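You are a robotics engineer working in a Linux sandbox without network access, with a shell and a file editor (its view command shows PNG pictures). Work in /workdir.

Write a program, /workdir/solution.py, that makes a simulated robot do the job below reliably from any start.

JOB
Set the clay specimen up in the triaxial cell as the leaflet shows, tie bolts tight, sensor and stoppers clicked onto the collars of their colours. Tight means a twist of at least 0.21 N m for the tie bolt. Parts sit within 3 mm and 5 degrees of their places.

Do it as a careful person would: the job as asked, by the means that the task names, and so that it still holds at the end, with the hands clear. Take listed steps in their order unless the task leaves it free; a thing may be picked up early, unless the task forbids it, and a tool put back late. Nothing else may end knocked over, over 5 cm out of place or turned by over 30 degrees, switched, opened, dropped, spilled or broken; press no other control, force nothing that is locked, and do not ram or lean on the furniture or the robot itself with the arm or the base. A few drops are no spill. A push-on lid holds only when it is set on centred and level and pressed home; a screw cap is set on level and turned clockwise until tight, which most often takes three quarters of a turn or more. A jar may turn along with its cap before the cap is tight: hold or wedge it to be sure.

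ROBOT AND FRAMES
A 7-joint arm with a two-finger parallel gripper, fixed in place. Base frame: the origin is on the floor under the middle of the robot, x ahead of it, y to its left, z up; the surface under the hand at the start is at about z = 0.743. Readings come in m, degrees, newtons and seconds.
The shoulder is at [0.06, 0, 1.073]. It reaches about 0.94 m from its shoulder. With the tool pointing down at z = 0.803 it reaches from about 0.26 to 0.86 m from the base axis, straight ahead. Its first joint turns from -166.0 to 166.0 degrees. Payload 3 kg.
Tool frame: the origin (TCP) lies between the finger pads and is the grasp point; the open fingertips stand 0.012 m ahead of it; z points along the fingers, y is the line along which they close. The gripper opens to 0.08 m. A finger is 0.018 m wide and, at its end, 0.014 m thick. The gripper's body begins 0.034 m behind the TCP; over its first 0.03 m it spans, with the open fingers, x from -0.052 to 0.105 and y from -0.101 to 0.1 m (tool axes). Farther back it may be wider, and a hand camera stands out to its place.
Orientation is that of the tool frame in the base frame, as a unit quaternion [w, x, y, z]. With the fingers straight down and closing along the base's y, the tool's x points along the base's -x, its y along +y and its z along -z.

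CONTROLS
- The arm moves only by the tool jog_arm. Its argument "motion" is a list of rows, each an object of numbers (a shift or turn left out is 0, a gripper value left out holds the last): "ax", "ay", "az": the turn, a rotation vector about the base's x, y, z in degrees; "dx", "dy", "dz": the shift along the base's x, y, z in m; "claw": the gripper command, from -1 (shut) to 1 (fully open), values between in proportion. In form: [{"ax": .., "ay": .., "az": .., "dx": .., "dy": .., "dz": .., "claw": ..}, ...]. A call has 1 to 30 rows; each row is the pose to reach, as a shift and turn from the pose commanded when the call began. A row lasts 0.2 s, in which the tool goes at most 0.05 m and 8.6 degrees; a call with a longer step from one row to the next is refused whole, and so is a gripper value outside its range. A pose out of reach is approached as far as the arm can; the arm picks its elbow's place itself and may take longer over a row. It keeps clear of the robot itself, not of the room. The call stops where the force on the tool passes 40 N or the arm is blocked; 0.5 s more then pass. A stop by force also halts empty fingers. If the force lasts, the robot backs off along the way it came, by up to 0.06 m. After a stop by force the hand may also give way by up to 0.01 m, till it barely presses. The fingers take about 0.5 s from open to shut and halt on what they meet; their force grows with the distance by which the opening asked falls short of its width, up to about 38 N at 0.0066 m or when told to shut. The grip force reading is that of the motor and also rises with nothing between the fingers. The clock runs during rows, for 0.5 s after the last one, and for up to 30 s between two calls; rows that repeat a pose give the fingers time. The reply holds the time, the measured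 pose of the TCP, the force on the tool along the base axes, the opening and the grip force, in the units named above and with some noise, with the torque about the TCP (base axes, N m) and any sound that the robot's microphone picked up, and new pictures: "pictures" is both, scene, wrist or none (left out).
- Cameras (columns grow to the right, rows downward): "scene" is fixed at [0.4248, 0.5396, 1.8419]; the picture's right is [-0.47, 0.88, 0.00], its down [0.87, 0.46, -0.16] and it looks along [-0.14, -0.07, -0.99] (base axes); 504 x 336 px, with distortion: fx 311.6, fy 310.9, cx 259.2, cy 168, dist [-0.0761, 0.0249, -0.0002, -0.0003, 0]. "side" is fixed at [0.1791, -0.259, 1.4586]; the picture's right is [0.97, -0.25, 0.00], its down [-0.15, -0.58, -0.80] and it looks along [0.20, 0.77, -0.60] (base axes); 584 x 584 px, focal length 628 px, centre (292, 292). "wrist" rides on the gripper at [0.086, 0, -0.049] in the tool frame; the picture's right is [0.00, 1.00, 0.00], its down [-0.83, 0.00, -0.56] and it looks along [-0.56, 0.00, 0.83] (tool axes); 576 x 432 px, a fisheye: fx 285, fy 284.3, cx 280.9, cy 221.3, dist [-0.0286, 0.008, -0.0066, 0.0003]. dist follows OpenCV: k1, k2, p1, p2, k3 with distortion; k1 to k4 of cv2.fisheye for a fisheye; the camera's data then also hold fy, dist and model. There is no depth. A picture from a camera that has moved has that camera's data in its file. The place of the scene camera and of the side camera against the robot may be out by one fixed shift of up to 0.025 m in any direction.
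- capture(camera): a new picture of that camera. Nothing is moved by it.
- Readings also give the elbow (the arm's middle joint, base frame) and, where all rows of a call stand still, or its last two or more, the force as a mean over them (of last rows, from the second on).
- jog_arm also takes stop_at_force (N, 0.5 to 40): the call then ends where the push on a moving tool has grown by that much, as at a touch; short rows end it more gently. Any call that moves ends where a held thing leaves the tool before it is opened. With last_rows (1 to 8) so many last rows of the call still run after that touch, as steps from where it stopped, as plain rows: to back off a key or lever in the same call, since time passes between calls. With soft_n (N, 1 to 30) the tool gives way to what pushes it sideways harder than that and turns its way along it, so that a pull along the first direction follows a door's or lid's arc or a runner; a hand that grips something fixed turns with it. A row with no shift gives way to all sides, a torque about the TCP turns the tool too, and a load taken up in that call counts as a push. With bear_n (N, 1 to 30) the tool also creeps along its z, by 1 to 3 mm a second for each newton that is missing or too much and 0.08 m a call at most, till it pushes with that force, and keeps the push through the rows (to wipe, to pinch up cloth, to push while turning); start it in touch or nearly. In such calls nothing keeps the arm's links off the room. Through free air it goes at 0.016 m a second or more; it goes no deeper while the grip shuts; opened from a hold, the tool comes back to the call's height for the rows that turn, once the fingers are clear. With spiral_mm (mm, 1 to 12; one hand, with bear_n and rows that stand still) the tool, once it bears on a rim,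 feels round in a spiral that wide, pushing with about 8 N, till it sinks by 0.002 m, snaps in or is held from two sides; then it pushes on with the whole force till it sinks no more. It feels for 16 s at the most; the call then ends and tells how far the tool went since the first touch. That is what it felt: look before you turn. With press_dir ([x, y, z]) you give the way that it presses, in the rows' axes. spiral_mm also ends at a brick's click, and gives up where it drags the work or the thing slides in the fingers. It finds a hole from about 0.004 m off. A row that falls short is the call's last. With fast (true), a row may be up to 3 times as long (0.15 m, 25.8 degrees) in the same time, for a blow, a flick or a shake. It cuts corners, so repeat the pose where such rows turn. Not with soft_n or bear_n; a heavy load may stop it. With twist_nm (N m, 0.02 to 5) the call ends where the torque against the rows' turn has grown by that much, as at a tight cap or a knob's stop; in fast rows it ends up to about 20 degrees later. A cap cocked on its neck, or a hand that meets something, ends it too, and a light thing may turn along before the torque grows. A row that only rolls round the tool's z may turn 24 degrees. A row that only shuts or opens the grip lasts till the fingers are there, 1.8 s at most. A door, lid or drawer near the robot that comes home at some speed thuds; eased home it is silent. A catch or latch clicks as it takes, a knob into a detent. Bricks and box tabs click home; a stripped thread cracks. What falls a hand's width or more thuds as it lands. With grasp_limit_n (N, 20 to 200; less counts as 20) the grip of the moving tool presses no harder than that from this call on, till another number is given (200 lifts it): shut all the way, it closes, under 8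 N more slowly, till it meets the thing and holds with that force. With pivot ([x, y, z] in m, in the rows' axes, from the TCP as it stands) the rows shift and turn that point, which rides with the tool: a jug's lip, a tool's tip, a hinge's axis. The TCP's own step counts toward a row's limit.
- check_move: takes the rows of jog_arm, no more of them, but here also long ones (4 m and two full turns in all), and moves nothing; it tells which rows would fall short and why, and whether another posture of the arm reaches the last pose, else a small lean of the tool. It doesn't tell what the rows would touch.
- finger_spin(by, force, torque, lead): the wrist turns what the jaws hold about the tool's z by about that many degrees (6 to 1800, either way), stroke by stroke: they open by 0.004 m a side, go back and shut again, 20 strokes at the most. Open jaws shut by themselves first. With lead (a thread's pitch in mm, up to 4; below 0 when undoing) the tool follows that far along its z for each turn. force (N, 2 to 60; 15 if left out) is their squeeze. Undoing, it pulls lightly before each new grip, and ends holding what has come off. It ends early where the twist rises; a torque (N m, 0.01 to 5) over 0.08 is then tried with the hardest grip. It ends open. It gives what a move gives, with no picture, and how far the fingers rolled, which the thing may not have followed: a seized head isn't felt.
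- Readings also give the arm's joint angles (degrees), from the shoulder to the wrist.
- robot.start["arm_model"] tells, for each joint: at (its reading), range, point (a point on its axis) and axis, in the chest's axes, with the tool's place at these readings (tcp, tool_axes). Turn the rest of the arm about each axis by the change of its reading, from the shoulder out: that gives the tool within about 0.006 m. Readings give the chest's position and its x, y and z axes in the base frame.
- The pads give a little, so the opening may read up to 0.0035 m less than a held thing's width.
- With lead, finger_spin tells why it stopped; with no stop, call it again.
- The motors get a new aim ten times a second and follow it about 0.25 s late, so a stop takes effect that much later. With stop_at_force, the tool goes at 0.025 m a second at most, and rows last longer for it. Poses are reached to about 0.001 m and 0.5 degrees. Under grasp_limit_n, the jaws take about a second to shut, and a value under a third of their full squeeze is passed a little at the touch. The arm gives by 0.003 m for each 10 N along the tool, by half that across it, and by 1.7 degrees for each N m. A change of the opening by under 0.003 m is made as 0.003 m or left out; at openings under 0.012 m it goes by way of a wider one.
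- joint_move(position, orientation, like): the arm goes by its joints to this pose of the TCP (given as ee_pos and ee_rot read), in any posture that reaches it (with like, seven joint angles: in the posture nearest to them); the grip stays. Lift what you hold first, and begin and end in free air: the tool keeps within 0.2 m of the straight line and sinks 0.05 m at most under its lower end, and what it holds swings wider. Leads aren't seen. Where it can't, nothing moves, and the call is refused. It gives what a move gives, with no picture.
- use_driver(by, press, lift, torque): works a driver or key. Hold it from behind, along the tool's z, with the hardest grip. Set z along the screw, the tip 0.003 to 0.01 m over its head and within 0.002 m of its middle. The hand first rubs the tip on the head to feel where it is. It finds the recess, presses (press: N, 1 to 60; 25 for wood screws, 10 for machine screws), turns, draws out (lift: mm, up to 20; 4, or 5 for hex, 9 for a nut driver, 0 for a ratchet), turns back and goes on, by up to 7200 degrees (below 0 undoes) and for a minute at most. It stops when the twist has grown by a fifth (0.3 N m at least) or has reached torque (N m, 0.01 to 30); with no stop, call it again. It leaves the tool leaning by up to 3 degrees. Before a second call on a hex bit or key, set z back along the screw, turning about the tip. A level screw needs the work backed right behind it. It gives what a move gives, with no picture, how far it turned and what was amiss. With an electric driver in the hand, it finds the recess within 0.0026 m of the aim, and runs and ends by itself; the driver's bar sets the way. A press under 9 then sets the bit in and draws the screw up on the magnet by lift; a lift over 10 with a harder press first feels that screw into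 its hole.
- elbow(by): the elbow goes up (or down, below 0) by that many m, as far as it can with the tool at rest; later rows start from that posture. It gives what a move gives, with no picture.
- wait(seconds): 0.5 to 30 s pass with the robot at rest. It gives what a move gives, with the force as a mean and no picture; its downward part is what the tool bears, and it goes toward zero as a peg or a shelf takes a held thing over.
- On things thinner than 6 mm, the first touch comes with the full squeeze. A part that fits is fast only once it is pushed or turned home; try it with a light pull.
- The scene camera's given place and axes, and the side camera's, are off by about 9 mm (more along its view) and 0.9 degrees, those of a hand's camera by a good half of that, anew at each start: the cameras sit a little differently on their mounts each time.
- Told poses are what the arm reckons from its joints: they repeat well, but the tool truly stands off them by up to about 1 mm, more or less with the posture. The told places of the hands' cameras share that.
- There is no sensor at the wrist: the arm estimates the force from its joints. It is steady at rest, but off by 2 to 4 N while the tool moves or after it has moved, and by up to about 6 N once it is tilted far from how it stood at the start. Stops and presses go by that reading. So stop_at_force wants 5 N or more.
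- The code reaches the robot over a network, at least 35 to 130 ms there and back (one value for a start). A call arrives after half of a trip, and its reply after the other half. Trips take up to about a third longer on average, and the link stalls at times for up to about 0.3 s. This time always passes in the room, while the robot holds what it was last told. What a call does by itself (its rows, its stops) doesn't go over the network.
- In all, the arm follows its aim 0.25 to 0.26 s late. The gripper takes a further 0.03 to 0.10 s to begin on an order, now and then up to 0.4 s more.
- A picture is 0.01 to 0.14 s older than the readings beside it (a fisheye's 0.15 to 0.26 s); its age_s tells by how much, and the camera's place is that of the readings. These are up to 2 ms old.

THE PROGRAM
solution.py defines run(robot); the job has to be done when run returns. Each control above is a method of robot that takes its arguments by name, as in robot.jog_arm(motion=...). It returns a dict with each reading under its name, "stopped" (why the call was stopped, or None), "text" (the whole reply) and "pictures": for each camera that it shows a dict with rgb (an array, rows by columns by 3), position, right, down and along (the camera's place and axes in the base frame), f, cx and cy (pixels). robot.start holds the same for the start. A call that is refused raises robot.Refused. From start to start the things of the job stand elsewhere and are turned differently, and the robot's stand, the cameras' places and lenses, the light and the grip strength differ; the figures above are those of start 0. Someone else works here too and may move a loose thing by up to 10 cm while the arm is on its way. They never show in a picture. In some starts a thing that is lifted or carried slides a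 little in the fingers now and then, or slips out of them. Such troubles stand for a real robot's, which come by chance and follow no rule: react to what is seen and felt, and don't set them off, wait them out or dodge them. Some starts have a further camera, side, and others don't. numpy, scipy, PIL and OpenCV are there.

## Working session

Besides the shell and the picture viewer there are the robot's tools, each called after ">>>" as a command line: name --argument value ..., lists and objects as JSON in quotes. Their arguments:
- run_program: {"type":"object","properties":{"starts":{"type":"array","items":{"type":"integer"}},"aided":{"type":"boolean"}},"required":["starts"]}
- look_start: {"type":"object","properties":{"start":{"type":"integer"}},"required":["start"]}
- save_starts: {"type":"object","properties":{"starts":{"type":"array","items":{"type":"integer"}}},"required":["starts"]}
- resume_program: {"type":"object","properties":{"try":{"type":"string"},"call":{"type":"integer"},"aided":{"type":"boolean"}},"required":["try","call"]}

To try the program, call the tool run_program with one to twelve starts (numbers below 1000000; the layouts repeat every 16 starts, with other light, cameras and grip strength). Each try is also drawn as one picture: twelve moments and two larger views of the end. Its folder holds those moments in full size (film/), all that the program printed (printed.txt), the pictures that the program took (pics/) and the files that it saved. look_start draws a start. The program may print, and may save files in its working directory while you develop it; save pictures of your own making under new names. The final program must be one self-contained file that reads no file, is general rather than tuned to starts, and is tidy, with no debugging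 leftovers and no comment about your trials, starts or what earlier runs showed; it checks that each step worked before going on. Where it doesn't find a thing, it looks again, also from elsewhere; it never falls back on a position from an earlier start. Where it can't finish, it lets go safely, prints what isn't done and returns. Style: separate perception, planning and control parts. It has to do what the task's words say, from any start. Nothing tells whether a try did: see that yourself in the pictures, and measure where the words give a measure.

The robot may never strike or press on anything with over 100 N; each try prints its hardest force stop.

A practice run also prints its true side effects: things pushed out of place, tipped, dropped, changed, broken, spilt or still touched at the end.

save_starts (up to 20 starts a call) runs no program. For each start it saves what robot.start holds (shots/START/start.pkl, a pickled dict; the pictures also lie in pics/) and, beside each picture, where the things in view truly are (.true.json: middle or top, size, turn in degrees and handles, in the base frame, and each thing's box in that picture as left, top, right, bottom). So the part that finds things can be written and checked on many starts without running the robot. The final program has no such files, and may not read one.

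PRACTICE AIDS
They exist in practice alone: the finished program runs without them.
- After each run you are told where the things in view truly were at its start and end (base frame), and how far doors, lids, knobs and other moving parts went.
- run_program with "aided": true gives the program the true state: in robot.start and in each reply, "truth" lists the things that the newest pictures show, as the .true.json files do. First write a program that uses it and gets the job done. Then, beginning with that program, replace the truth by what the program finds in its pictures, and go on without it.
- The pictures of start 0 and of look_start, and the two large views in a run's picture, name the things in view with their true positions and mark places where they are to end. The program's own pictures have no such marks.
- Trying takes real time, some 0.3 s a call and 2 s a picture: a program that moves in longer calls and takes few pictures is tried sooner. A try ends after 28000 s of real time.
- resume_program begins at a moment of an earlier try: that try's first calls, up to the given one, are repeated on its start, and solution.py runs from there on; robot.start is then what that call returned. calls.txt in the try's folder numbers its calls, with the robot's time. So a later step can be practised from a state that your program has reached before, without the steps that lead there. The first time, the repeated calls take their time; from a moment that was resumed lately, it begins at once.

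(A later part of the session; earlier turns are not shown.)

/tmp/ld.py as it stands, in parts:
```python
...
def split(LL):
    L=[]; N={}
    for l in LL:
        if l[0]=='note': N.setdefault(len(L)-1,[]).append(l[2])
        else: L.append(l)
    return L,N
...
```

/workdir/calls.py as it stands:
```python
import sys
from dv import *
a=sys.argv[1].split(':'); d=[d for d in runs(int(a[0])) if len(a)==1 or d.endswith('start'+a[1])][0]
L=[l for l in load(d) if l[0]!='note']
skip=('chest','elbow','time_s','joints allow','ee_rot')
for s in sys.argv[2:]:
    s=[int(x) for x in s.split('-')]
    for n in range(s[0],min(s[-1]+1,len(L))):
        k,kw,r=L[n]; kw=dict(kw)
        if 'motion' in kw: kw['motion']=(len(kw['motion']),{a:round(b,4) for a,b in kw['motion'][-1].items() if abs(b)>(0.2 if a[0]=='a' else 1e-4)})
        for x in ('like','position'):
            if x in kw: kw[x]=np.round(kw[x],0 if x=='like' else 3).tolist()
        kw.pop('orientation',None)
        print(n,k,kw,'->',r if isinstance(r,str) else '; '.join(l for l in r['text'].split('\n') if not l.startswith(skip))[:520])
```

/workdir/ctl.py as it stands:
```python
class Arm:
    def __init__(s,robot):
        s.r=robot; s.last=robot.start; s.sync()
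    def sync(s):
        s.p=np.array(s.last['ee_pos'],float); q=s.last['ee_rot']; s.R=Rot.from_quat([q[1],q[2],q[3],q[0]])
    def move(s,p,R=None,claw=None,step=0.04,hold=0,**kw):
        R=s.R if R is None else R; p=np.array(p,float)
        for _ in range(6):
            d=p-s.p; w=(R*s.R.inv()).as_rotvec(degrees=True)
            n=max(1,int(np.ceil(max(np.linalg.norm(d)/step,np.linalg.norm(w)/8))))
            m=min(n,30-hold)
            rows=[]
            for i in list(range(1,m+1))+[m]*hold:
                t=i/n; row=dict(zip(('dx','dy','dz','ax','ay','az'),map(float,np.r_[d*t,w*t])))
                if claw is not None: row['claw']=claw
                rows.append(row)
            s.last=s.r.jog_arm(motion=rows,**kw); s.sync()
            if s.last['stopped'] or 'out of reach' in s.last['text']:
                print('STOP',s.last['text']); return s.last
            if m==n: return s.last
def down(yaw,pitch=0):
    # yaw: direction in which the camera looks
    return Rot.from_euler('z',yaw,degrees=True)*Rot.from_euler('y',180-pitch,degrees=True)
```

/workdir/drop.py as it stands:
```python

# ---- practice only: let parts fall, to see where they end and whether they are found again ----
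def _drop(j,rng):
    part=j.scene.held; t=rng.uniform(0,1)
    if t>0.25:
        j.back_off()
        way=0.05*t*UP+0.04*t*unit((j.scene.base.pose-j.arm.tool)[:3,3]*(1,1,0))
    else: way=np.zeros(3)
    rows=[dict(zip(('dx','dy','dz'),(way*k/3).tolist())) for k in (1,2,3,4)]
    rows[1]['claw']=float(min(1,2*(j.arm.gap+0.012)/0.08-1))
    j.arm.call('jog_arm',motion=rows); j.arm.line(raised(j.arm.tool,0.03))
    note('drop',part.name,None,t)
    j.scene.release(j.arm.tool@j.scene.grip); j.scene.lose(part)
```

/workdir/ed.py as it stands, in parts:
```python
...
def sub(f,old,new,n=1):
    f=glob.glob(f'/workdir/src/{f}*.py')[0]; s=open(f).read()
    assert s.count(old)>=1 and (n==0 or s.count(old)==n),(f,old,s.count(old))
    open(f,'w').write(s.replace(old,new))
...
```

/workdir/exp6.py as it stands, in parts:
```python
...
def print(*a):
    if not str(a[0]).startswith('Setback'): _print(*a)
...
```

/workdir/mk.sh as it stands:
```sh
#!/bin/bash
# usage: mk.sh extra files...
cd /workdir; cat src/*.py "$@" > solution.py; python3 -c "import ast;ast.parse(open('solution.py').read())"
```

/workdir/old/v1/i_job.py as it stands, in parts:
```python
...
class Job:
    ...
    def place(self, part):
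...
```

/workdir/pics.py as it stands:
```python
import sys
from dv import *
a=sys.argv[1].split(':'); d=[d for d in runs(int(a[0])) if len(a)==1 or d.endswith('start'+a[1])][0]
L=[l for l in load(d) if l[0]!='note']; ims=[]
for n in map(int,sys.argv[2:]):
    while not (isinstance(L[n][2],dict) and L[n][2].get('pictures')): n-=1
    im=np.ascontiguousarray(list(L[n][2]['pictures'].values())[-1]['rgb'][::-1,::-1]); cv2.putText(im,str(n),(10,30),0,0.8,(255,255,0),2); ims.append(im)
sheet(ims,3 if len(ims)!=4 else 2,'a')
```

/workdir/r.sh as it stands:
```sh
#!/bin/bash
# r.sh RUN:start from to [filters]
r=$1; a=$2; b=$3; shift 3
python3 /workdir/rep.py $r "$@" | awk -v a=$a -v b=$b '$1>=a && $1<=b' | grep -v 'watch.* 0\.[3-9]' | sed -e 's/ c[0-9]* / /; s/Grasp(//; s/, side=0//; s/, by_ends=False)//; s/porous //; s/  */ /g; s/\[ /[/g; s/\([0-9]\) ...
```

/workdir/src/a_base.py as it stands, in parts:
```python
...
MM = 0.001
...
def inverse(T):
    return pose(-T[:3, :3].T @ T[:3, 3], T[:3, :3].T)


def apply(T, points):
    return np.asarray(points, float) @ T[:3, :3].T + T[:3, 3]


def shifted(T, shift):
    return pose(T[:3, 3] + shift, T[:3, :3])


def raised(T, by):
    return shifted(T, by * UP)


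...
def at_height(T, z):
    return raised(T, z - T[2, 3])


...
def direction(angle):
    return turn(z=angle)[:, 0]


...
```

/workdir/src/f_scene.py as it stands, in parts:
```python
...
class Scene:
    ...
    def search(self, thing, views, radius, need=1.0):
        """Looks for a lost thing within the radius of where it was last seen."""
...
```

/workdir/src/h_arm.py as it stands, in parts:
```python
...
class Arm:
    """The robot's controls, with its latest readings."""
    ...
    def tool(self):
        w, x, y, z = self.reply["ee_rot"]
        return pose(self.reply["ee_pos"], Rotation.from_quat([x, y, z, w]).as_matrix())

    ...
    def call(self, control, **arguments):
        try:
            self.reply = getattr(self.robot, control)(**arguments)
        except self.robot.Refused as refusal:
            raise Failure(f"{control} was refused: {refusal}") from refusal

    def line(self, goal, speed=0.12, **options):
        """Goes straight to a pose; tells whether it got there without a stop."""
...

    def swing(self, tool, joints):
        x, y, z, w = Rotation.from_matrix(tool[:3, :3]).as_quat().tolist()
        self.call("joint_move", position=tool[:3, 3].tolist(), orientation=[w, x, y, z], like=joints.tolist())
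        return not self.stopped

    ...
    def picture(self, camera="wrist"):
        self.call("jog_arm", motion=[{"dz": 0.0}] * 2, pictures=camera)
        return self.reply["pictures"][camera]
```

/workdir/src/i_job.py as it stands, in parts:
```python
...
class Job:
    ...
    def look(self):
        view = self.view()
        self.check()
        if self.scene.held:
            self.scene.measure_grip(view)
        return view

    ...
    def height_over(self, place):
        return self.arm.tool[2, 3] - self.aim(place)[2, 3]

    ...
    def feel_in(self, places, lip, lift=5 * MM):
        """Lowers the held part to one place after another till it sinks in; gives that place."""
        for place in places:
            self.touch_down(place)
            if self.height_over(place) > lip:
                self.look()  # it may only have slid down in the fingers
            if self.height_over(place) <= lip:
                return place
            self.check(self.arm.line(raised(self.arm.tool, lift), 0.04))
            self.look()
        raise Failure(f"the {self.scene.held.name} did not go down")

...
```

```bash
cd /workdir; for r in 29 30; do python3 rep.py $r 'in hand' pick down > /tmp/ih$r.txt & done; wait; cat /tmp/ih29.txt /tmp/ih30.txt | grep -E '==|stopper|sensor' | python3 -c "
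import sys,re
cur=None
for l in sys.stdin:
    if l.startswith('=='): run=l.strip()[-11:]; continue
    if ' pick ' in l:
        print(); print(run,l.split()[0],l.split()[4],'p',re.search(r'pitch=(-?\d+)',l).group(1),end=' '); c=0; continue
    if 'in hand' in l:
        c+=1
        m=re.search(r'err (\[.*?\])',l)
        if c in (1,2,5) and m: print(re.sub(' +',' ',m.group(1)),end=' ')
        if c==2: print('mv',re.search(r'moved \[(.*?)\]',l).group(1).split()[-1],end=' ')
    if ' down ' in l: print('d',end='')
"
```

```text
029_start60 537 blue p 0 [-0.3 -0.3 -0.5] [-0.4 -0.4 -0.3] mv -0.5 [-0.2 -0.5 -0.8] d
029_start60 573 blue p -48 [-0.1 -1. -0.5] [-0.2 -1. -0.2] mv -0. [ 0.7 -0. -0.4] d
029_start62 620 blue p -48 [-0.4 -0.3 0. ] [-0.4 -0.1 -0.4] mv -0.1 [ 0.7 0. -1.3] dd
029_start62 676 pressure p -48 [ 0.6 -1. -1. ] [ 0.4 -1. -0.2] mv -0.2 
029_start62 710 pressure p 10 [-1.6 0.9 -0.8] [-1.6 0.9 -0. ] mv 0.1 [ 1.7 -0.6 -0.1] d
029_start62 746 pressure p -48 [-0. -0.6 -0. ] [ 0. -0.7 -0.1] mv -0.1 [-0.1 -0.3 -0.3] d
029_start62 788 red p -48 [0.1 0.4 0.1] [ 1.1 -0.5 -0.5] mv -0.3 [-0.2 0.1 -1.3] d
029_start66 692 blue p 0 [-1.6 -0.2 0.6] [-0.5 0.8 -0.1] mv -0.1 [ 0.1 -0.7 0.4] d
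029_start66 727 blue p -48 [-0.2 0.2 0.7] [ 0.8 0.1 -0.1] mv -0.4 [ 0.1 0.5 -0.7] d
029_start66 773 pressure p 0 [ 0.2 -0.1 0.5] [-0.6 0.1 0.2] mv 0.2 [ 0. -0. -0.3] d
029_start66 810 pressure p -48 [-0.1 0.2 -0.4] [ 0.1 0.4 -0.1] mv 0.5 [0.5 0.2 0.1] d
029_start66 852 red p -48 [ 0.9 -0.2 0.6] [ 0.3 0.1 -0.2] mv -0.4 [ 0.6 -0.8 -0.9] ddd
029_start68 537 blue p -48 [-0.7 0.5 -0.8] [-0.4 -0.1 -0.4] mv -0. [-0.2 -0.1 -0.6] d
029_start68 579 pressure p -48 [-0.6 0.3 -0.8] [-0.7 0.3 -0.4] mv -0.3 [-0.9 -0. -0.1] d
029_start68 617 red p -48 [-0.3 -0.3 -0.8] [ 0.3 0. -0. ] mv -0.5 [-0.6 0. 0. ] d
029_start69 576 blue p -48 [ 0.6 0.9 -0.8] [ 0.6 0.9 -0.7] mv -0.4 [-0.3 -0.3 -0.7] d
029_start69 620 pressure p 0 [-0.1 1.2 -1.3] [ 0.2 -0.1 -0.3] mv 0. [-0.3 0.2 -0.8] d
029_start69 655 pressure p -48 [0.2 1. 0.1] [ 0.1 0.5 -1.2] mv -0.6 [-0.6 0.5 -0.4] d
029_start69 698 red p 0 [ 0.2 1. -0.9] [ 0.3 0.3 -1.4] mv -0.1 [ 0.4 0.2 -1.6] d
029_start69 731 red p -48 [-0.2 -0.3 0.1] [-0.1 0.1 -0.6] mv -0.1 [-0.2 0.5 -0.2] dd
029_start70 60 blue p 0 [-0.3 -0.3 -0.6] [ 0.3 0.1 -0.4] mv -0.1 [-0.1 0.7 -0.2] d
029_start70 565 blue p -48 [-0.8 0.4 -0.6] [-0.8 0.1 -0.9] mv -0.2 [-0.6 0.1 -0.9] d
029_start70 608 pressure p -48 [ 0.8 0.6 -0.7] [ 0.5 0.5 -0.7] mv 0.2 [-0.1 0.8 -0.7] d
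029_start70 651 red p -48 [ 0.2 0.5 -0.6] [ 0.3 0.2 -0.6] mv -0.4 [-0.2 0.9 -0.8] d
029_start71 537 blue p -48 [0.7 0.1 0.4] [1.2 0.5 0.2] mv -0.7 [-0. -0. -0.5] d
029_start71 577 pressure p -48 [ 0.1 -0.1 0.4] [-0.8 -0.2 -0. ] mv -0.3 [0.4 0.9 0.2] d
029_start71 618 red p -48 [0.4 0.2 0.4] [ 0.8 -0.2 0.3] mv -0.4 [-0.3 0.3 0.1] dddddddd
029_start72 529 blue p -48 [ 0.5 -0.2 -0.7] [ 0.2 -0.1 -0.9] mv -0.5 [ 0.7 1. -0.2] d
029_start72 572 pressure p -48 [-0.2 -0.2 -0.8] [ 0.1 -0.4 -1.3] mv -0.4 [-0.1 0.6 -0.9] d
029_start72 614 red p -48 [ 0.7 0.5 -0.6] [ 0.5 0. -0.9] mv -0.2 [-0.6 -0.1 -0.6] d
030_start60 536 blue p 0 [-0.2 -1. -0.2] [ 0.4 -0.5 0.2] mv -0.1 [ 0.4 -0.9 -0.1] d
030_start60 572 blue p -48 [-0.1 -0.5 -0.1] [ 0.2 -0.7 -0.2] mv -0.4 [-0. -0.1 -0.3] d
030_start60 614 pressure p -48 [-0.1 -0.2 -0.2] [-0.8 -0.4 -0.5] mv -0.5 [ 0.3 0.2 -0.3] d
030_start60 656 red p 10 [ 0.3 -0.5 -0.4] [ 0.3 -1.1 -0.2] mv 0.1 [ 0.5 -0.2 -0.6] d
030_start60 692 red p -48 [ 1.1 -0.9 -0.1] [ 0.7 -1. -0.4] mv -0.4 [-0.7 -0. -0.7] d
030_start73 563 blue p -48 [-0.2 -0.2 -0.5] [-0.1 -0.2 0. ] mv -0.4 [ 0.2 0.9 -0.7] d
030_start73 607 pressure p 0 [ 0.2 -1.2 -0.5] [ 0.3 -1.2 -0.3] mv -0.5 [-0.3 -0.7 0.3] d
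030_start73 640 pressure p -48 [ 0.4 -0.2 -0.6] [ 0.2 -0.1 -0.7] mv -0.5 [ 0.4 -0.2 -0.6] ddd
030_start73 692 red p 0 [-0.5 -0.5 -0.6] [-0.5 -0.4 0.3] mv -0. [ 6.9 5.2 13.8] d
030_start73 729 red p 0 [-0.3 -0.4 -0.7] [-0.5 -0.7 -0.6] mv -0.1 [1.2 0.3 0.2] d
030_start73 763 red p -48 [-0. -0.1 -0.5] [-0.3 -0.4 -0.4] mv -0.2 [-0.1 -0.3 -0.7] d
030_start74 521 blue p 0 [ 0. 0.2 -0.1] [0.2 0.4 0.2] mv -0.3 [-0.2 -0.4 -1.3] d
030_start74 558 blue p -48 [-0.1 -1. -0. ] [ 0.2 -0.8 0.2] mv -0.2 [-0.8 0.1 -0. ] dd
030_start74 602 pressure p 0 [-0.2 0.6 -0.1] [0.3 0.8 0. ] mv -0. [-0.2 -1.2 -0.6] d
030_start74 635 pressure p -48 [-0.4 0. -0.1] [0.2 0.2 0.1] mv -0.1 [0.5 0.4 0. ] d
030_start74 677 red p 0 [-0.4 0.1 -0.1] [-0.3 -0.2 -0.1] mv -0. [ 0.1 -0.5 0.1] d
030_start74 713 red p -48 [-0.3 -0.6 -0. ] [-0.3 -0.7 -0.4] mv -0.4 [ 0.2 0.4 -0.9] d
030_start75 566 blue p -48 [-0.6 0.4 -0.3] [-0.5 0. -0.5] mv -0.6 [ 0.4 -0.8 -0.3] ddd
030_start75 640 pressure p 0 [-0.2 -0.3 -0.5] [-1. 0.1 -0.5] mv 0.1 [ 0.2 0.3 -0.9] d
030_start75 673 pressure p -48 [-0.5 0.7 -0.3] [-0.5 0.1 -0.5] mv -0.3 [-0.6 0.8 -1.2] d
030_start75 715 red p -48 [ 0.4 1. -0.3] [-0.6 0.4 -0. ] mv -0.1 [-1. -0.7 -0.7] d
030_start76 553 blue p 0 [-0.5 -0.4 0.1] [ 0.8 -0.7 -0.8] mv -1.1 [-0.8 -0.4 -1. ] d
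030_start76 589 blue p -48 [-0.3 -1.1 0. ] [-0.7 -0.6 -0.3] mv -0.7 [ 0.2 0.1 -0.4] d
030_start76 649 pressure p -48 [-0.4 0.4 -0. ] [-0.6 0.3 -1.1] mv -0.3 [ 0. 0.9 -0.4] dd
030_start76 695 red p 10 [-0.5 -0. -0.2] [-0.6 -0.8 -0.5] mv 0.1 [ 0.5 -0.2 -0.1] d
030_start76 731 red p -48 [ 0.7 -0.3 0. ] [ 0.5 -1. -0.4] mv -0.7 [-0.8 0.1 -0.6] d
030_start77 543 blue p -48 [ 0.1 1. -0.7] [-0.1 0.3 -0.3] mv -0.3 [ 0.5 -0.2 -0.8] d
030_start77 583 blue p -48 [0. 0.8 0.3] [ 0.1 0.7 -0.2] mv -0.4 [ 0.2 0. -0.6] d
030_start77 621 pressure p 0 [ 0.3 -0.1 -0.7] [ 0.7 -0.1 -0.9] mv -0.3 [-0.5 0.3 -0.6] d
030_start77 654 pressure p -48 [0.1 0.6 0.2] [-0.8 0.6 -0.6] mv -0.5 [ 0.3 0.4 -0.4] d
030_start77 695 red p -48 [0.5 0.8 0.2] [-0.4 1. -3.4] mv -3.1 [ 0.6 3.4 -0.4] dddddddddddddd
030_start78 536 blue p -48 [ 0.7 -0.6 -0.2] [ 0.9 -0.3 -0.2] mv -0. [ 0.9 -0.3 -0.8] d
030_start78 578 pressure p -48 [ 0.4 -1.2 -0.2] [ 0.1 -0.4 -0.5] mv -0.4 [ 0.4 -0.2 -0.9] d
030_start78 625 red p -48 [ 0.1 -0.1 -0.2] [ 0. -0.1 -1. ] mv -0.1 [ 0.2 -0.5 -0.6] d
030_start79 536 blue p -48 [1.9 0.2 0.3] [ 1.3 0.4 -2.6] mv -2.8 [3.6 3.1 0.3] dddd
030_start79 597 pressure p -48 [0.8 0.7 0.3] [1. 0.4 0.2] mv -0.5 [0.8 0.8 0.1] dd
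030_start79 660 red p -48 [-0. -0.6 0.3] [-0.1 -1.4 -3.9] mv -3.7 [-0.2 3.6 -0.8] ddddddddddddddddddd
030_start79 803 red p -48 [ 0.9 -1.1 -0.7] [ 0.5 -0.5 -0.1] mv 0.3 [ 0.8 0.8 -0.3] dddddddd
```

```bash
cd /workdir && ./r.sh 30:79 669 678 grip; ./r.sh 30:79 545 552 grip;  ./r.sh 30:77 704 712 grip; python3 pics.py 30:79 669 671; cat /tmp/ld.py
```

```text
671 t1785 grip red stopper 26.7 33.3 58.2 [-0.3 -1.7 0.2] 0.939
671 t1785 grip red stopper 26.7 30.5 58.2 [2.2 0.1 -1.3] 4.01
671 t1785 grip red stopper 26.7 29.6 58.2 [2 0.1 -1.1] 3.59
676 t1795 grip red stopper 36.7 43.5 58.1 [-0.5 0.1 -0.6] 4.85
676 t1795 grip red stopper 36.7 34.5 58.1 [1.9 0.3 -1.7] 1.3
676 t1795 grip red stopper 36.7 33.1 58.1 [3.8 0.3 -2.9] 1.76
678 t1797 grip red stopper 74.3 66.8 116 [-0.4 0.6 -0.5] 3.73
678 t1797 grip red stopper 74.3 69.5 116 [1.9 0.3 -1.8] 1.4
678 t1797 grip red stopper 74.3 67.7 116 [3.3 0.2 -2.6] 1.36
549 t1600 grip blue stopper 24.7 25.4 58 [-0.2 0.1 0.2] 0.617
549 t1600 grip blue stopper 24.7 26.7 58 [1.6 -0.2 -0.8] 3.54
549 t1600 grip blue stopper 24.7 26.6 58 [1.6 -0.2 -0.8] 3.53
706 t1953 grip red stopper 33.5 33.3 59.5 [0 -0.2 -0 ] 0.632
706 t1953 grip red stopper 33.5 38.4 59.5 [1.5 -0.4 -0.8] 3.06
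706 t1953 grip red stopper 33.5 33.5 59.5 [1 -0.3 -0.5] 2.36
711 t1963 grip red stopper 34.8 31.1 60.6 [-0.5 0.1 -0.5] 4.04
711 t1963 grip red stopper 34.8 26.2 60.6 [-2.9 0.2 0.6] 7.14
711 t1963 grip red stopper 34.8 31.3 60.6 [1 0 -1.3] 2.91
exec(open('/workdir/replay.py').read())
src=open('/workdir/rec.py').read(); exec(src[src.index('def _dump'):])
def split(LL):
    L=[]; N={}
    for l in LL:
        if l[0]=='note': N.setdefault(len(L)-1,[]).append(l[2])
        else: L.append(l)
    return L,N
MID={'porous disc':3.15,'clay specimen':38,'top platen':8,'cell wall':65,'cell head':21,'tie bolt':88,'loading piston':44.5,'steel ball':8,'blue stopper':19,'red stopper':19,'pressure sensor':26}
def terr(name,T,truth):
    tn=next(k for k in MID if k in name); c=apply(T,[0,0,MID[tn]*MM]); xs=[x for x in truth if x['name']==tn]
    if not xs: return np.full(3,np.nan)
    x=min(xs,key=lambda x:np.linalg.norm(c-x['centre'])); tc=np.array(x['centre'])
    if tn=='cell head': tc=tc-0.0095*direction(x['yaw']+90)
    return (c-tc)/MM
def session(d,step=-1):
    """job restored at a 'step' note, calls, notes"""
    LL=load(d if '/' in d else 'runs/'+d); L,N=split(LL); j=Job(Fake(LL,0)) if L[0][2].get('pictures') else None
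    if j is None:
        LL[0][2]['pictures']=L[1][2]['pictures']; j=Job(Fake(LL,0))
    st=[(c,n) for c,ns in N.items() for n in ns if n[0]=='step']
    c,n=st[step] if step<0 else [x for x in st if x[0]<=step][-1]
    P=_restore(j,n[3][0]); return j,j.scene,P,L,N
def wrist_calls(L): return [c for c,l in enumerate(L) if c and isinstance(l[2],dict) and 'wrist' in (l[2].get('pictures') or {})]
def truepose(x):
    tn=x['name']; R=turn(z=x['yaw'])
    if 45<x['tilt']<135: R=turn(z=x['yaw']+180)@turn(y=90)
    c=np.array(x['centre'])
    if tn=='cell head': c=c-0.0095*direction(x['yaw']+90)
    return pose(c,R)@pose([0,0,-MID[tn]*MM])
def episodes(word,pat='*'):
    for f in sorted(glob.glob('/tmp/C/%s.pkl'%pat)):
        for e in pickle.load(open(f,'rb')):
            picks=[m for _,_,ms in e['calls'] for m in ms if m[0]=='pick']
            if picks and word in picks[0][1]:
                for _,r,_ in e['calls']:
                    for p in (r.get('pictures') or {}).values(): p['rgb']=cv2.imdecode(p['rgb'],1)
                e['name']=picks[0][1]; yield e
_J=[]
def scene_of(e):
    if not _J: _J.append(session('016_start0',-1)[0] if 0 else Job(type('R',(),{'start':pickle.load(open('/workdir/shots/0/start.pkl','rb'))})()))
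    P=_restore(_J[0],e['state']); return _J[0].scene,P
def true_of(name,near,truth):
    tn=next(k for k in MID if k in name); return min([x for x in truth if x['name']==tn],key=lambda x:np.linalg.norm(near-x['centre']),default=None)
def dropped(pat='*',word=''):
    import os
    for f in sorted(glob.glob('/tmp/D/%s.pkl'%pat)):
        e=pickle.load(open(f,'rb'))
        if not any(w in e['name'] for w in word.split(',')): continue
        S,P=scene_of(e); part=P[e['name']]
        if part.pose is not None or S.held or not e['calls'] or S.base.pose is None: continue
        calls=[r for r in e['calls'][:3] if 'wrist' in r['pictures']]
        for r in calls:
            for p in r['pictures'].values(): p['rgb']=cv2.imdecode(p['rgb'],1)
        views=[mkview(S,r) for r in calls]
        tn=next(k for k in MID if k in part.name)
        tr=[x for r in calls[::-1] for x in r.get('truth') or [] if x['name']==tn and not any(o is not part and tn in o.name and o.pose is not None and np.linalg.norm(terr(o.name,o.pose,[x]))<12 for o in S.parts)]
        yield os.path.basename(f)[1:-4],S,part,views,true_of(part.name,e['T'][:3,3],tr)
```

View /workdir/tmp/a.png

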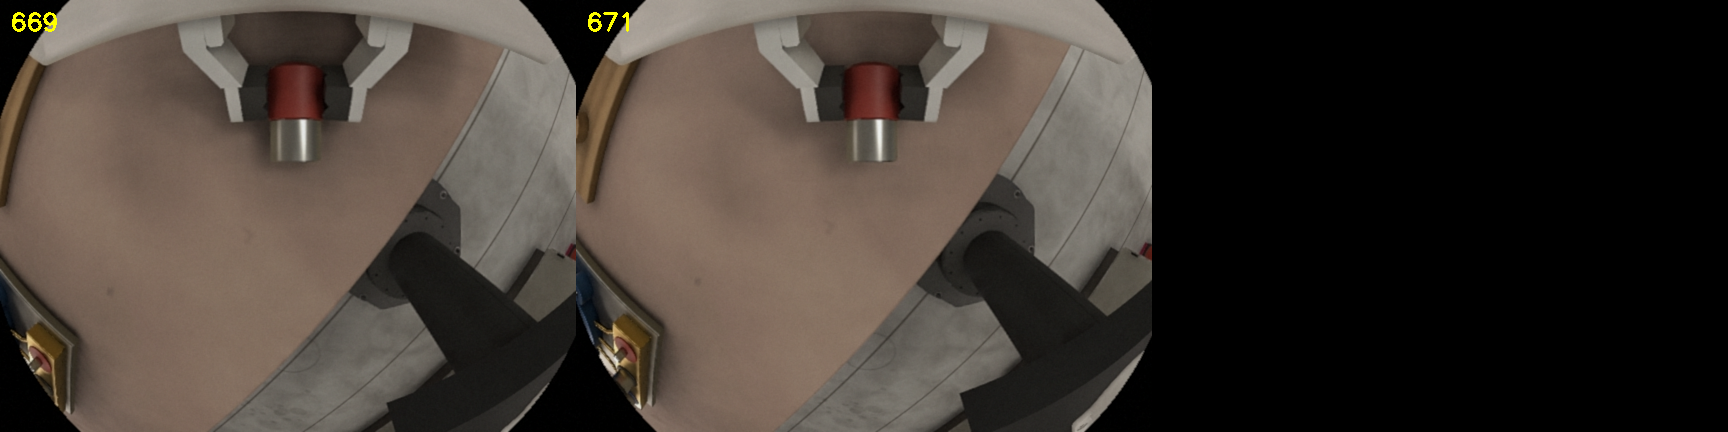

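```bash
cd /workdir && grep -n '^ *82[3-7]\b' runs/030_start79/calls.txt | cut -c1-160; python3 calls.py 30:79 825-827 | cut -c1-200;  python3 calls.py 30:79 862-862 | cut -c1-200; cat > exp7.py <<'E'


def run(robot):
    arm = Arm(robot)
    def truth():
        arm.picture()
        t = {x['name']: x for x in arm.reply['truth']}
        s = t['red stopper']
        return (apply(inverse(arm.tool), s['centre']) / MM).round(1), s['tilt'], (np.array(t['cell base']['centre']) / MM).round(1)[:2]
    home = arm.tool
    print(truth())
    for force in (7, 11, 16):
        for far in (0, 1.3, 2.6):
            out = []
            for angle in ((0, 90, 180, 270) if far else (0,)):
                top = shifted(home, far * MM * direction(angle))
                arm.line(top)
                arm.line(raised(top, -13 * MM), 0.008, stop_at_force=force)
                out.append('%.1f %s' % ((arm.tool[2, 3] - home[2, 3]) / MM + 19, np.round(arm.reply['ft_force']).astype(int)))
                arm.line(at_height(arm.tool, home[2, 3]), 0.04)
            print(force, far, *out, *truth())
E
./mk.sh exp7.py
```

```text
823:823 2014.8 s jog_arm
824:824 2015.8 s jog_arm
825:825 2017.3 s jog_arm
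826:826 2019.4 s jog_arm
827:827 2020.3 s jog_arm
825 jog_arm {'motion': (2, {}), 'pictures': 'wrist'} -> ee_pos: [0.3702, 0.4402, 0.8098]; ft_force: [-0.8, 4.8, 0.1]; mean force: [-0.78, 4.71, 0.15]; wrist_torque: [-0.53, -0.24, 0.03]; finger_gap: 0
826 jog_arm {'motion': (1, {'dx': -0.0006, 'dy': -0.0003, 'az': 0.2835})} -> ee_pos: [0.3694, 0.4398, 0.8097]; ft_force: [-1.1, 5.1, -0.1]; wrist_torque: [-0.48, -0.17, -0.07]; finger_gap: 0.0208; gri
827 jog_arm {'motion': (13, {'dx': 0.0002, 'dz': -0.0199, 'ax': -0.3839, 'az': -0.2135}), 'stop_at_force': 7} -> ee_pos: [0.3688, 0.4408, 0.8034]; ft_force: [-2.2, 8.0, 2.2]; wrist_torque: [-0.56, -0.
862 jog_arm {'motion': (13, {'dx': -0.0003, 'dy': 0.0005, 'dz': -0.0196, 'az': -0.3251}), 'stop_at_force': 7} -> ee_pos: [0.368, 0.4416, 0.792]; ft_force: [0.6, 8.0, 3.3]; wrist_torque: [-0.34, -0.1, 
```

>>> resume_program --try "030_start79" --call 825 --aided true

```text
start 79: the program ran to its end; ended at 2130 s after 91 calls; force stops 0; side effects: tx red is still touched; picture: runs/031_start79/film.png
truly, at the start (base frame, m): porous disc middle [0.534, 0.404, 0.755], turned 34.0 degrees; clay specimen middle [0.286, 0.407, 0.768], turned 177.0 degrees; porous disc middle [0.576, 0.342, 0.755], turned 34.0 degrees; top platen middle [0.225, 0.669, 0.738], turned -170.0 degrees; cell wall middle [0.301, 0.815, 0.795], turned -146.0 degrees; cell head middle [0.118, 0.768, 0.751], turned -57.0 degrees; loading piston middle [0.778, 0.286, 0.775], turned 81.0 degrees; steel ball middle [0.615, 0.284, 0.763], turned 34.0 degrees; tie bolt middle [0.602, 0.419, 0.828], turned 34.0 degrees; tie bolt middle [0.636, 0.369, 0.828], turned 34.0 degrees; tie bolt middle [0.669, 0.32, 0.828], turned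 34.0 degrees; blue stopper middle [0.443, 0.303, 0.741], turned 14.0 degrees; pressure sensor middle [0.339, 0.355, 0.741], turned 81.0 degrees; red stopper middle [0.439, 0.211, 0.741], turned 159.0 degrees; parts holder middle [0.605, 0.349, 0.753], turned -56.0 degrees
truly, at the end (base frame, m): porous disc middle [0.422, 0.547, 0.778], turned 66.0 degrees; clay specimen middle [0.421, 0.546, 0.819], turned -87.0 degrees; porous disc middle [0.422, 0.547, 0.861], turned 66.0 degrees; top platen middle [0.421, 0.547, 0.872], turned -150.0 degrees; cell wall middle [0.421, 0.547, 0.826], turned -34.0 degrees; cell head middle [0.428, 0.553, 0.908], turned -54.0 degrees; loading piston middle [0.421, 0.547, 0.924], turned -79.0 degrees; steel ball middle [0.421, 0.547, 0.975], turned 68.0 degrees; tie bolt middle [0.471, 0.583, 0.837], turned -70.0 degrees; tie bolt middle [0.364, 0.573, 0.837], turned -104.0 degrees; tie bolt middle [0.427, 0.485, 0.837], turned 61.0 degrees; blue stopper middle [0.309, 0.528, 0.781], turned -131.0 degrees; pressure sensor middle [0.338, 0.488, 0.788], turned -100.0 degrees; red stopper middle [0.368, 0.442, 0.799], turned -96.0 degrees; cell base middle [0.403, 0.535, 0.753], turned -54.0 degrees; parts holder middle [0.605, 0.349, 0.753], turned -56.0 degrees
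(array([ 3.4,  0.7, 10.8]), 0, array([403., 535.]))
7 0 13.7 [-1  7  2] [ 3.1  0.7 10.7] 0 [403. 535.]
7 1.3 15.0 [0 6 2] 6.3 [-2  8  0] 6.1 [2 9 1] 15.2 [1 4 1] [ 3.7  0.7 11.1] 0 [403. 535.]
7 2.6 15.2 [0 3 1] 13.1 [-1  3  0] 13.9 [1 5 2] 15.0 [-1  4  2] [ 3.1  1.1 10.3] 1 [403. 535.]
11 0 5.3 [-3  8  2] [ 3.4  0.7 11.1] 0 [403. 535.]
11 1.3 15.0 [0 5 1] 5.3 [-3  5  1] 13.4 [1 3 2] 15.0 [1 2 2] [ 3.6  0.9 10.2] 0 [403. 535.]
11 2.6 14.8 [0 3 2] 13.1 [0 4 0] 15.1 [-1  4  2] 15.2 [-1  5  2] [3.3 1.  9.9] 0 [403. 535.]
16 0 7.2 [-2  8  2] [ 3.6  0.6 10.8] 0 [403. 535.]
16 1.3 15.1 [0 5 0] 6.6 [-3  6  1] 6.8 [-1  8  2] 14.8 [0 6 0] [ 3.   0.5 10.6] 0 [403. 535.]
16 2.6 14.6 [0 5 0] 12.5 [ 1  4 -1] 14.7 [0 3 0] 14.8 [-1  2  4] [ 3.4  0.3 10.5] 0 [403. 535.]
```

```bash
cd /workdir && python3 - <<'E'
s=open('exp7.py').read()
s=s[:s.index('    for force')]+'''    home = shifted(home, (-0.7 * MM, 0.9 * MM, 0))
    for far in (1.7, 3, 4.5):
        for angle in (0, 90, 180, 270):
            top = shifted(home, far * MM * direction(angle))
            arm.line(top)
            arm.line(raised(top, -13 * MM), 0.008, stop_at_force=7)
            h = (arm.tool[2, 3] - home[2, 3]) / MM + 19; t = arm.reply['time_s']
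            arm.call('jog_arm', motion=[{'dz': 0.0}] * 5, bear_n=9, spiral_mm=6, press_dir=[0, 0, -1])
            print(far, angle, '%.1f' % h, ((arm.tool[:3, 3] - home[:3, 3]) / MM + (0, 0, 19)).round(1), round(arm.reply['time_s'] - t), np.round(arm.reply['ft_force']).astype(int), (arm.stopped or '')[:110], *truth())
            arm.line(at_height(arm.tool, home[2, 3]), 0.04)
'''
open('exp7.py','w').write(s)
E
./mk.sh exp7.py
```

```text
(no output)
```

>>> resume_program --try "030_start79" --call 825 --aided true

```text
start 79: the program ran to its end; ended at 2140 s after 61 calls; force stops 0; side effects: tx red is still touched; picture: runs/032_start79/film.png
truly, at the start (base frame, m): porous disc middle [0.534, 0.404, 0.755], turned 34.0 degrees; clay specimen middle [0.286, 0.407, 0.768], turned 177.0 degrees; porous disc middle [0.576, 0.342, 0.755], turned 34.0 degrees; top platen middle [0.225, 0.669, 0.738], turned -170.0 degrees; cell wall middle [0.301, 0.815, 0.795], turned -146.0 degrees; cell head middle [0.118, 0.768, 0.751], turned -57.0 degrees; loading piston middle [0.778, 0.286, 0.775], turned 81.0 degrees; steel ball middle [0.615, 0.284, 0.763], turned 34.0 degrees; tie bolt middle [0.602, 0.419, 0.828], turned 34.0 degrees; tie bolt middle [0.636, 0.369, 0.828], turned 34.0 degrees; tie bolt middle [0.669, 0.32, 0.828], turned 34.0 degrees; blue stopper middle [0.443, 0.303, 0.741], turned 14.0 degrees; pressure sensor middle [0.339, 0.355, 0.741], turned 81.0 degrees; red stopper middle [0.439, 0.211, 0.741], turned 159.0 degrees; parts holder middle [0.605, 0.349, 0.753], turned -56.0 degrees
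truly, at the end (base frame, m): porous disc middle [0.422, 0.547, 0.778], turned 66.0 degrees; clay specimen middle [0.421, 0.546, 0.819], turned -87.0 degrees; top platen middle [0.421, 0.547, 0.872], turned -150.0 degrees; cell wall middle [0.421, 0.547, 0.826], turned -34.0 degrees; cell head middle [0.428, 0.553, 0.908], turned -54.0 degrees; loading piston middle [0.421, 0.547, 0.924], turned -79.0 degrees; steel ball middle [0.421, 0.547, 0.975], turned 68.0 degrees; tie bolt middle [0.471, 0.583, 0.837], turned -70.0 degrees; tie bolt middle [0.364, 0.573, 0.837], turned -104.0 degrees; tie bolt middle [0.427, 0.485, 0.837], turned 61.0 degrees; blue stopper middle [0.308, 0.528, 0.781], turned -132.0 degrees; pressure sensor middle [0.338, 0.488, 0.788], turned -100.0 degrees; red stopper middle [0.367, 0.446, 0.799], turned -97.0 degrees; cell base middle [0.403, 0.535, 0.753], turned -54.0 degrees; parts holder middle [0.605, 0.349, 0.753], turned -56.0 degrees; leaflet middle [0.528, 0.778, 0.863], turned -55.0 degrees
(array([ 3.4,  0.7, 10.8]), 0, array([403., 535.]))
1.7 0 15.3 [-0.5  1.2  1.3] 5 [1 4 3] stopped in row 5: it sank and bears again, or is held from two sides; the commanded pose is now the measured o [ 3.7  0.4 11. ] 0 [403. 535.]
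1.7 90 13.0 [-0.4  1.1  2.3] 7 [1 4 1] stopped in row 5: it sank and bears again, or is held from two sides; the commanded pose is now the measured o [ 3.   0.5 10.3] 1 [403. 535.]
1.7 180 13.4 [-0.1  1.4  1.3] 4 [0 5 1] stopped in row 5: it sank and bears again, or is held from two sides; the commanded pose is now the measured o [ 3.8  0.8 10.9] 0 [403. 535.]
1.7 270 15.2 [-0.3  1.3  1.2] 5 [0 6 1] stopped in row 5: it sank and bears again, or is held from two sides; the commanded pose is now the measured o [ 3.7  0.6 10.8] 0 [403. 535.]
3 0 15.1 [0.  1.4 2.4] 5 [0 5 1] stopped in row 5: it sank and bears again, or is held from two sides; the commanded pose is now the measured o [ 3.2  0.9 10.2] 0 [403. 535.]
3 90 14.2 [-0.5  1.3  1.3] 3 [0 4 1] stopped in row 5: it sank and bears again, or is held from two sides; the commanded pose is now the measured o [ 3.9  0.4 10.8] 0 [403. 535.]
3 180 14.0 [-0.4  1.2  1. ] 4 [0 4 1] stopped in row 5: it sank and bears again, or is held from two sides; the commanded pose is now the measured o [ 3.5  0.5 10.8] 0 [403. 535.]
3 270 15.0 [-0.5  1.3  1. ] 6 [1 4 3] stopped in row 5: it sank and bears again, or is held from two sides; the commanded pose is now the measured o [ 3.5  0.4 10.7] 0 [403. 535.]
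4.5 0 15.0 [-0.6  1.3  0.9] 6 [0 3 2] stopped in row 5: it sank and bears again, or is held from two sides; the commanded pose is now the measured o [ 3.5  0.3 10.6] 0 [403. 535.]
4.5 90 14.9 [-0.6  1.3  1.3] 4 [-1  5 -1] stopped in row 5: it sank and bears again, or is held from two sides; the commanded pose is now the measured o [ 3.8  0.3 10.9] 0 [403. 535.]
4.5 180 15.0 [-0.7  1.2  1.2] 6 [0 5 1] stopped in row 5: it sank and bears again, or is held from two sides; the commanded pose is now the measured o [ 3.7  0.3 10.9] 0 [403. 535.]
4.5 270 15.1 [0.  0.7 2.2] 7 [-1  4  2] stopped in row 5: it sank and bears again, or is held from two sides; the commanded pose is now the measured o [ 2.7  0.8 10.5] 1 [403. 535.]
```

```bash
cd /workdir && grep -l STATE *.py /tmp/*.py *.sh; cat ed.py; python3 - <<'E'
from ed import *
sub('h_','''    def swing(self, tool, joints):''','''    def spiral(self):
        """Bears down lightly and feels round till the load sinks in."""
        self.call("jog_arm", motion=[{"dz": 0.0}] * 5, bear_n=9, spiral_mm=6, press_dir=[0, 0, -1])

    def swing(self, tool, joints):''')
sub('i_','''                self.look()  # it may only have slid down in the fingers
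''','''                self.look()  # it may only have slid down in the fingers
            if self.height_over(place) > lip and place[2, 3] > self.scene.bench + 0.03 and self.holds_plug:
                self.arm.spiral()
''')
E
grep -n "STATE" drop.py ctl.py 2>/dev/null | head
```

```text
exp4.py
rec.py
/tmp/state.py
/tmp/t.py
import glob
def sub(f,old,new,n=1):
    f=glob.glob(f'/workdir/src/{f}*.py')[0]; s=open(f).read()
    assert s.count(old)>=1 and (n==0 or s.count(old)==n),(f,old,s.count(old))
    open(f,'w').write(s.replace(old,new))
def block(f,start,end,new):
    f=glob.glob(f'/workdir/src/{f}*.py')[0]; s=open(f).read()
    assert s.count(start)==1,(start,s.count(start))
    a=s.index(start); b=len(s) if end is None else s.index(end,a+1)
    open(f,'w').write(s[:a]+new+s[b:])
```

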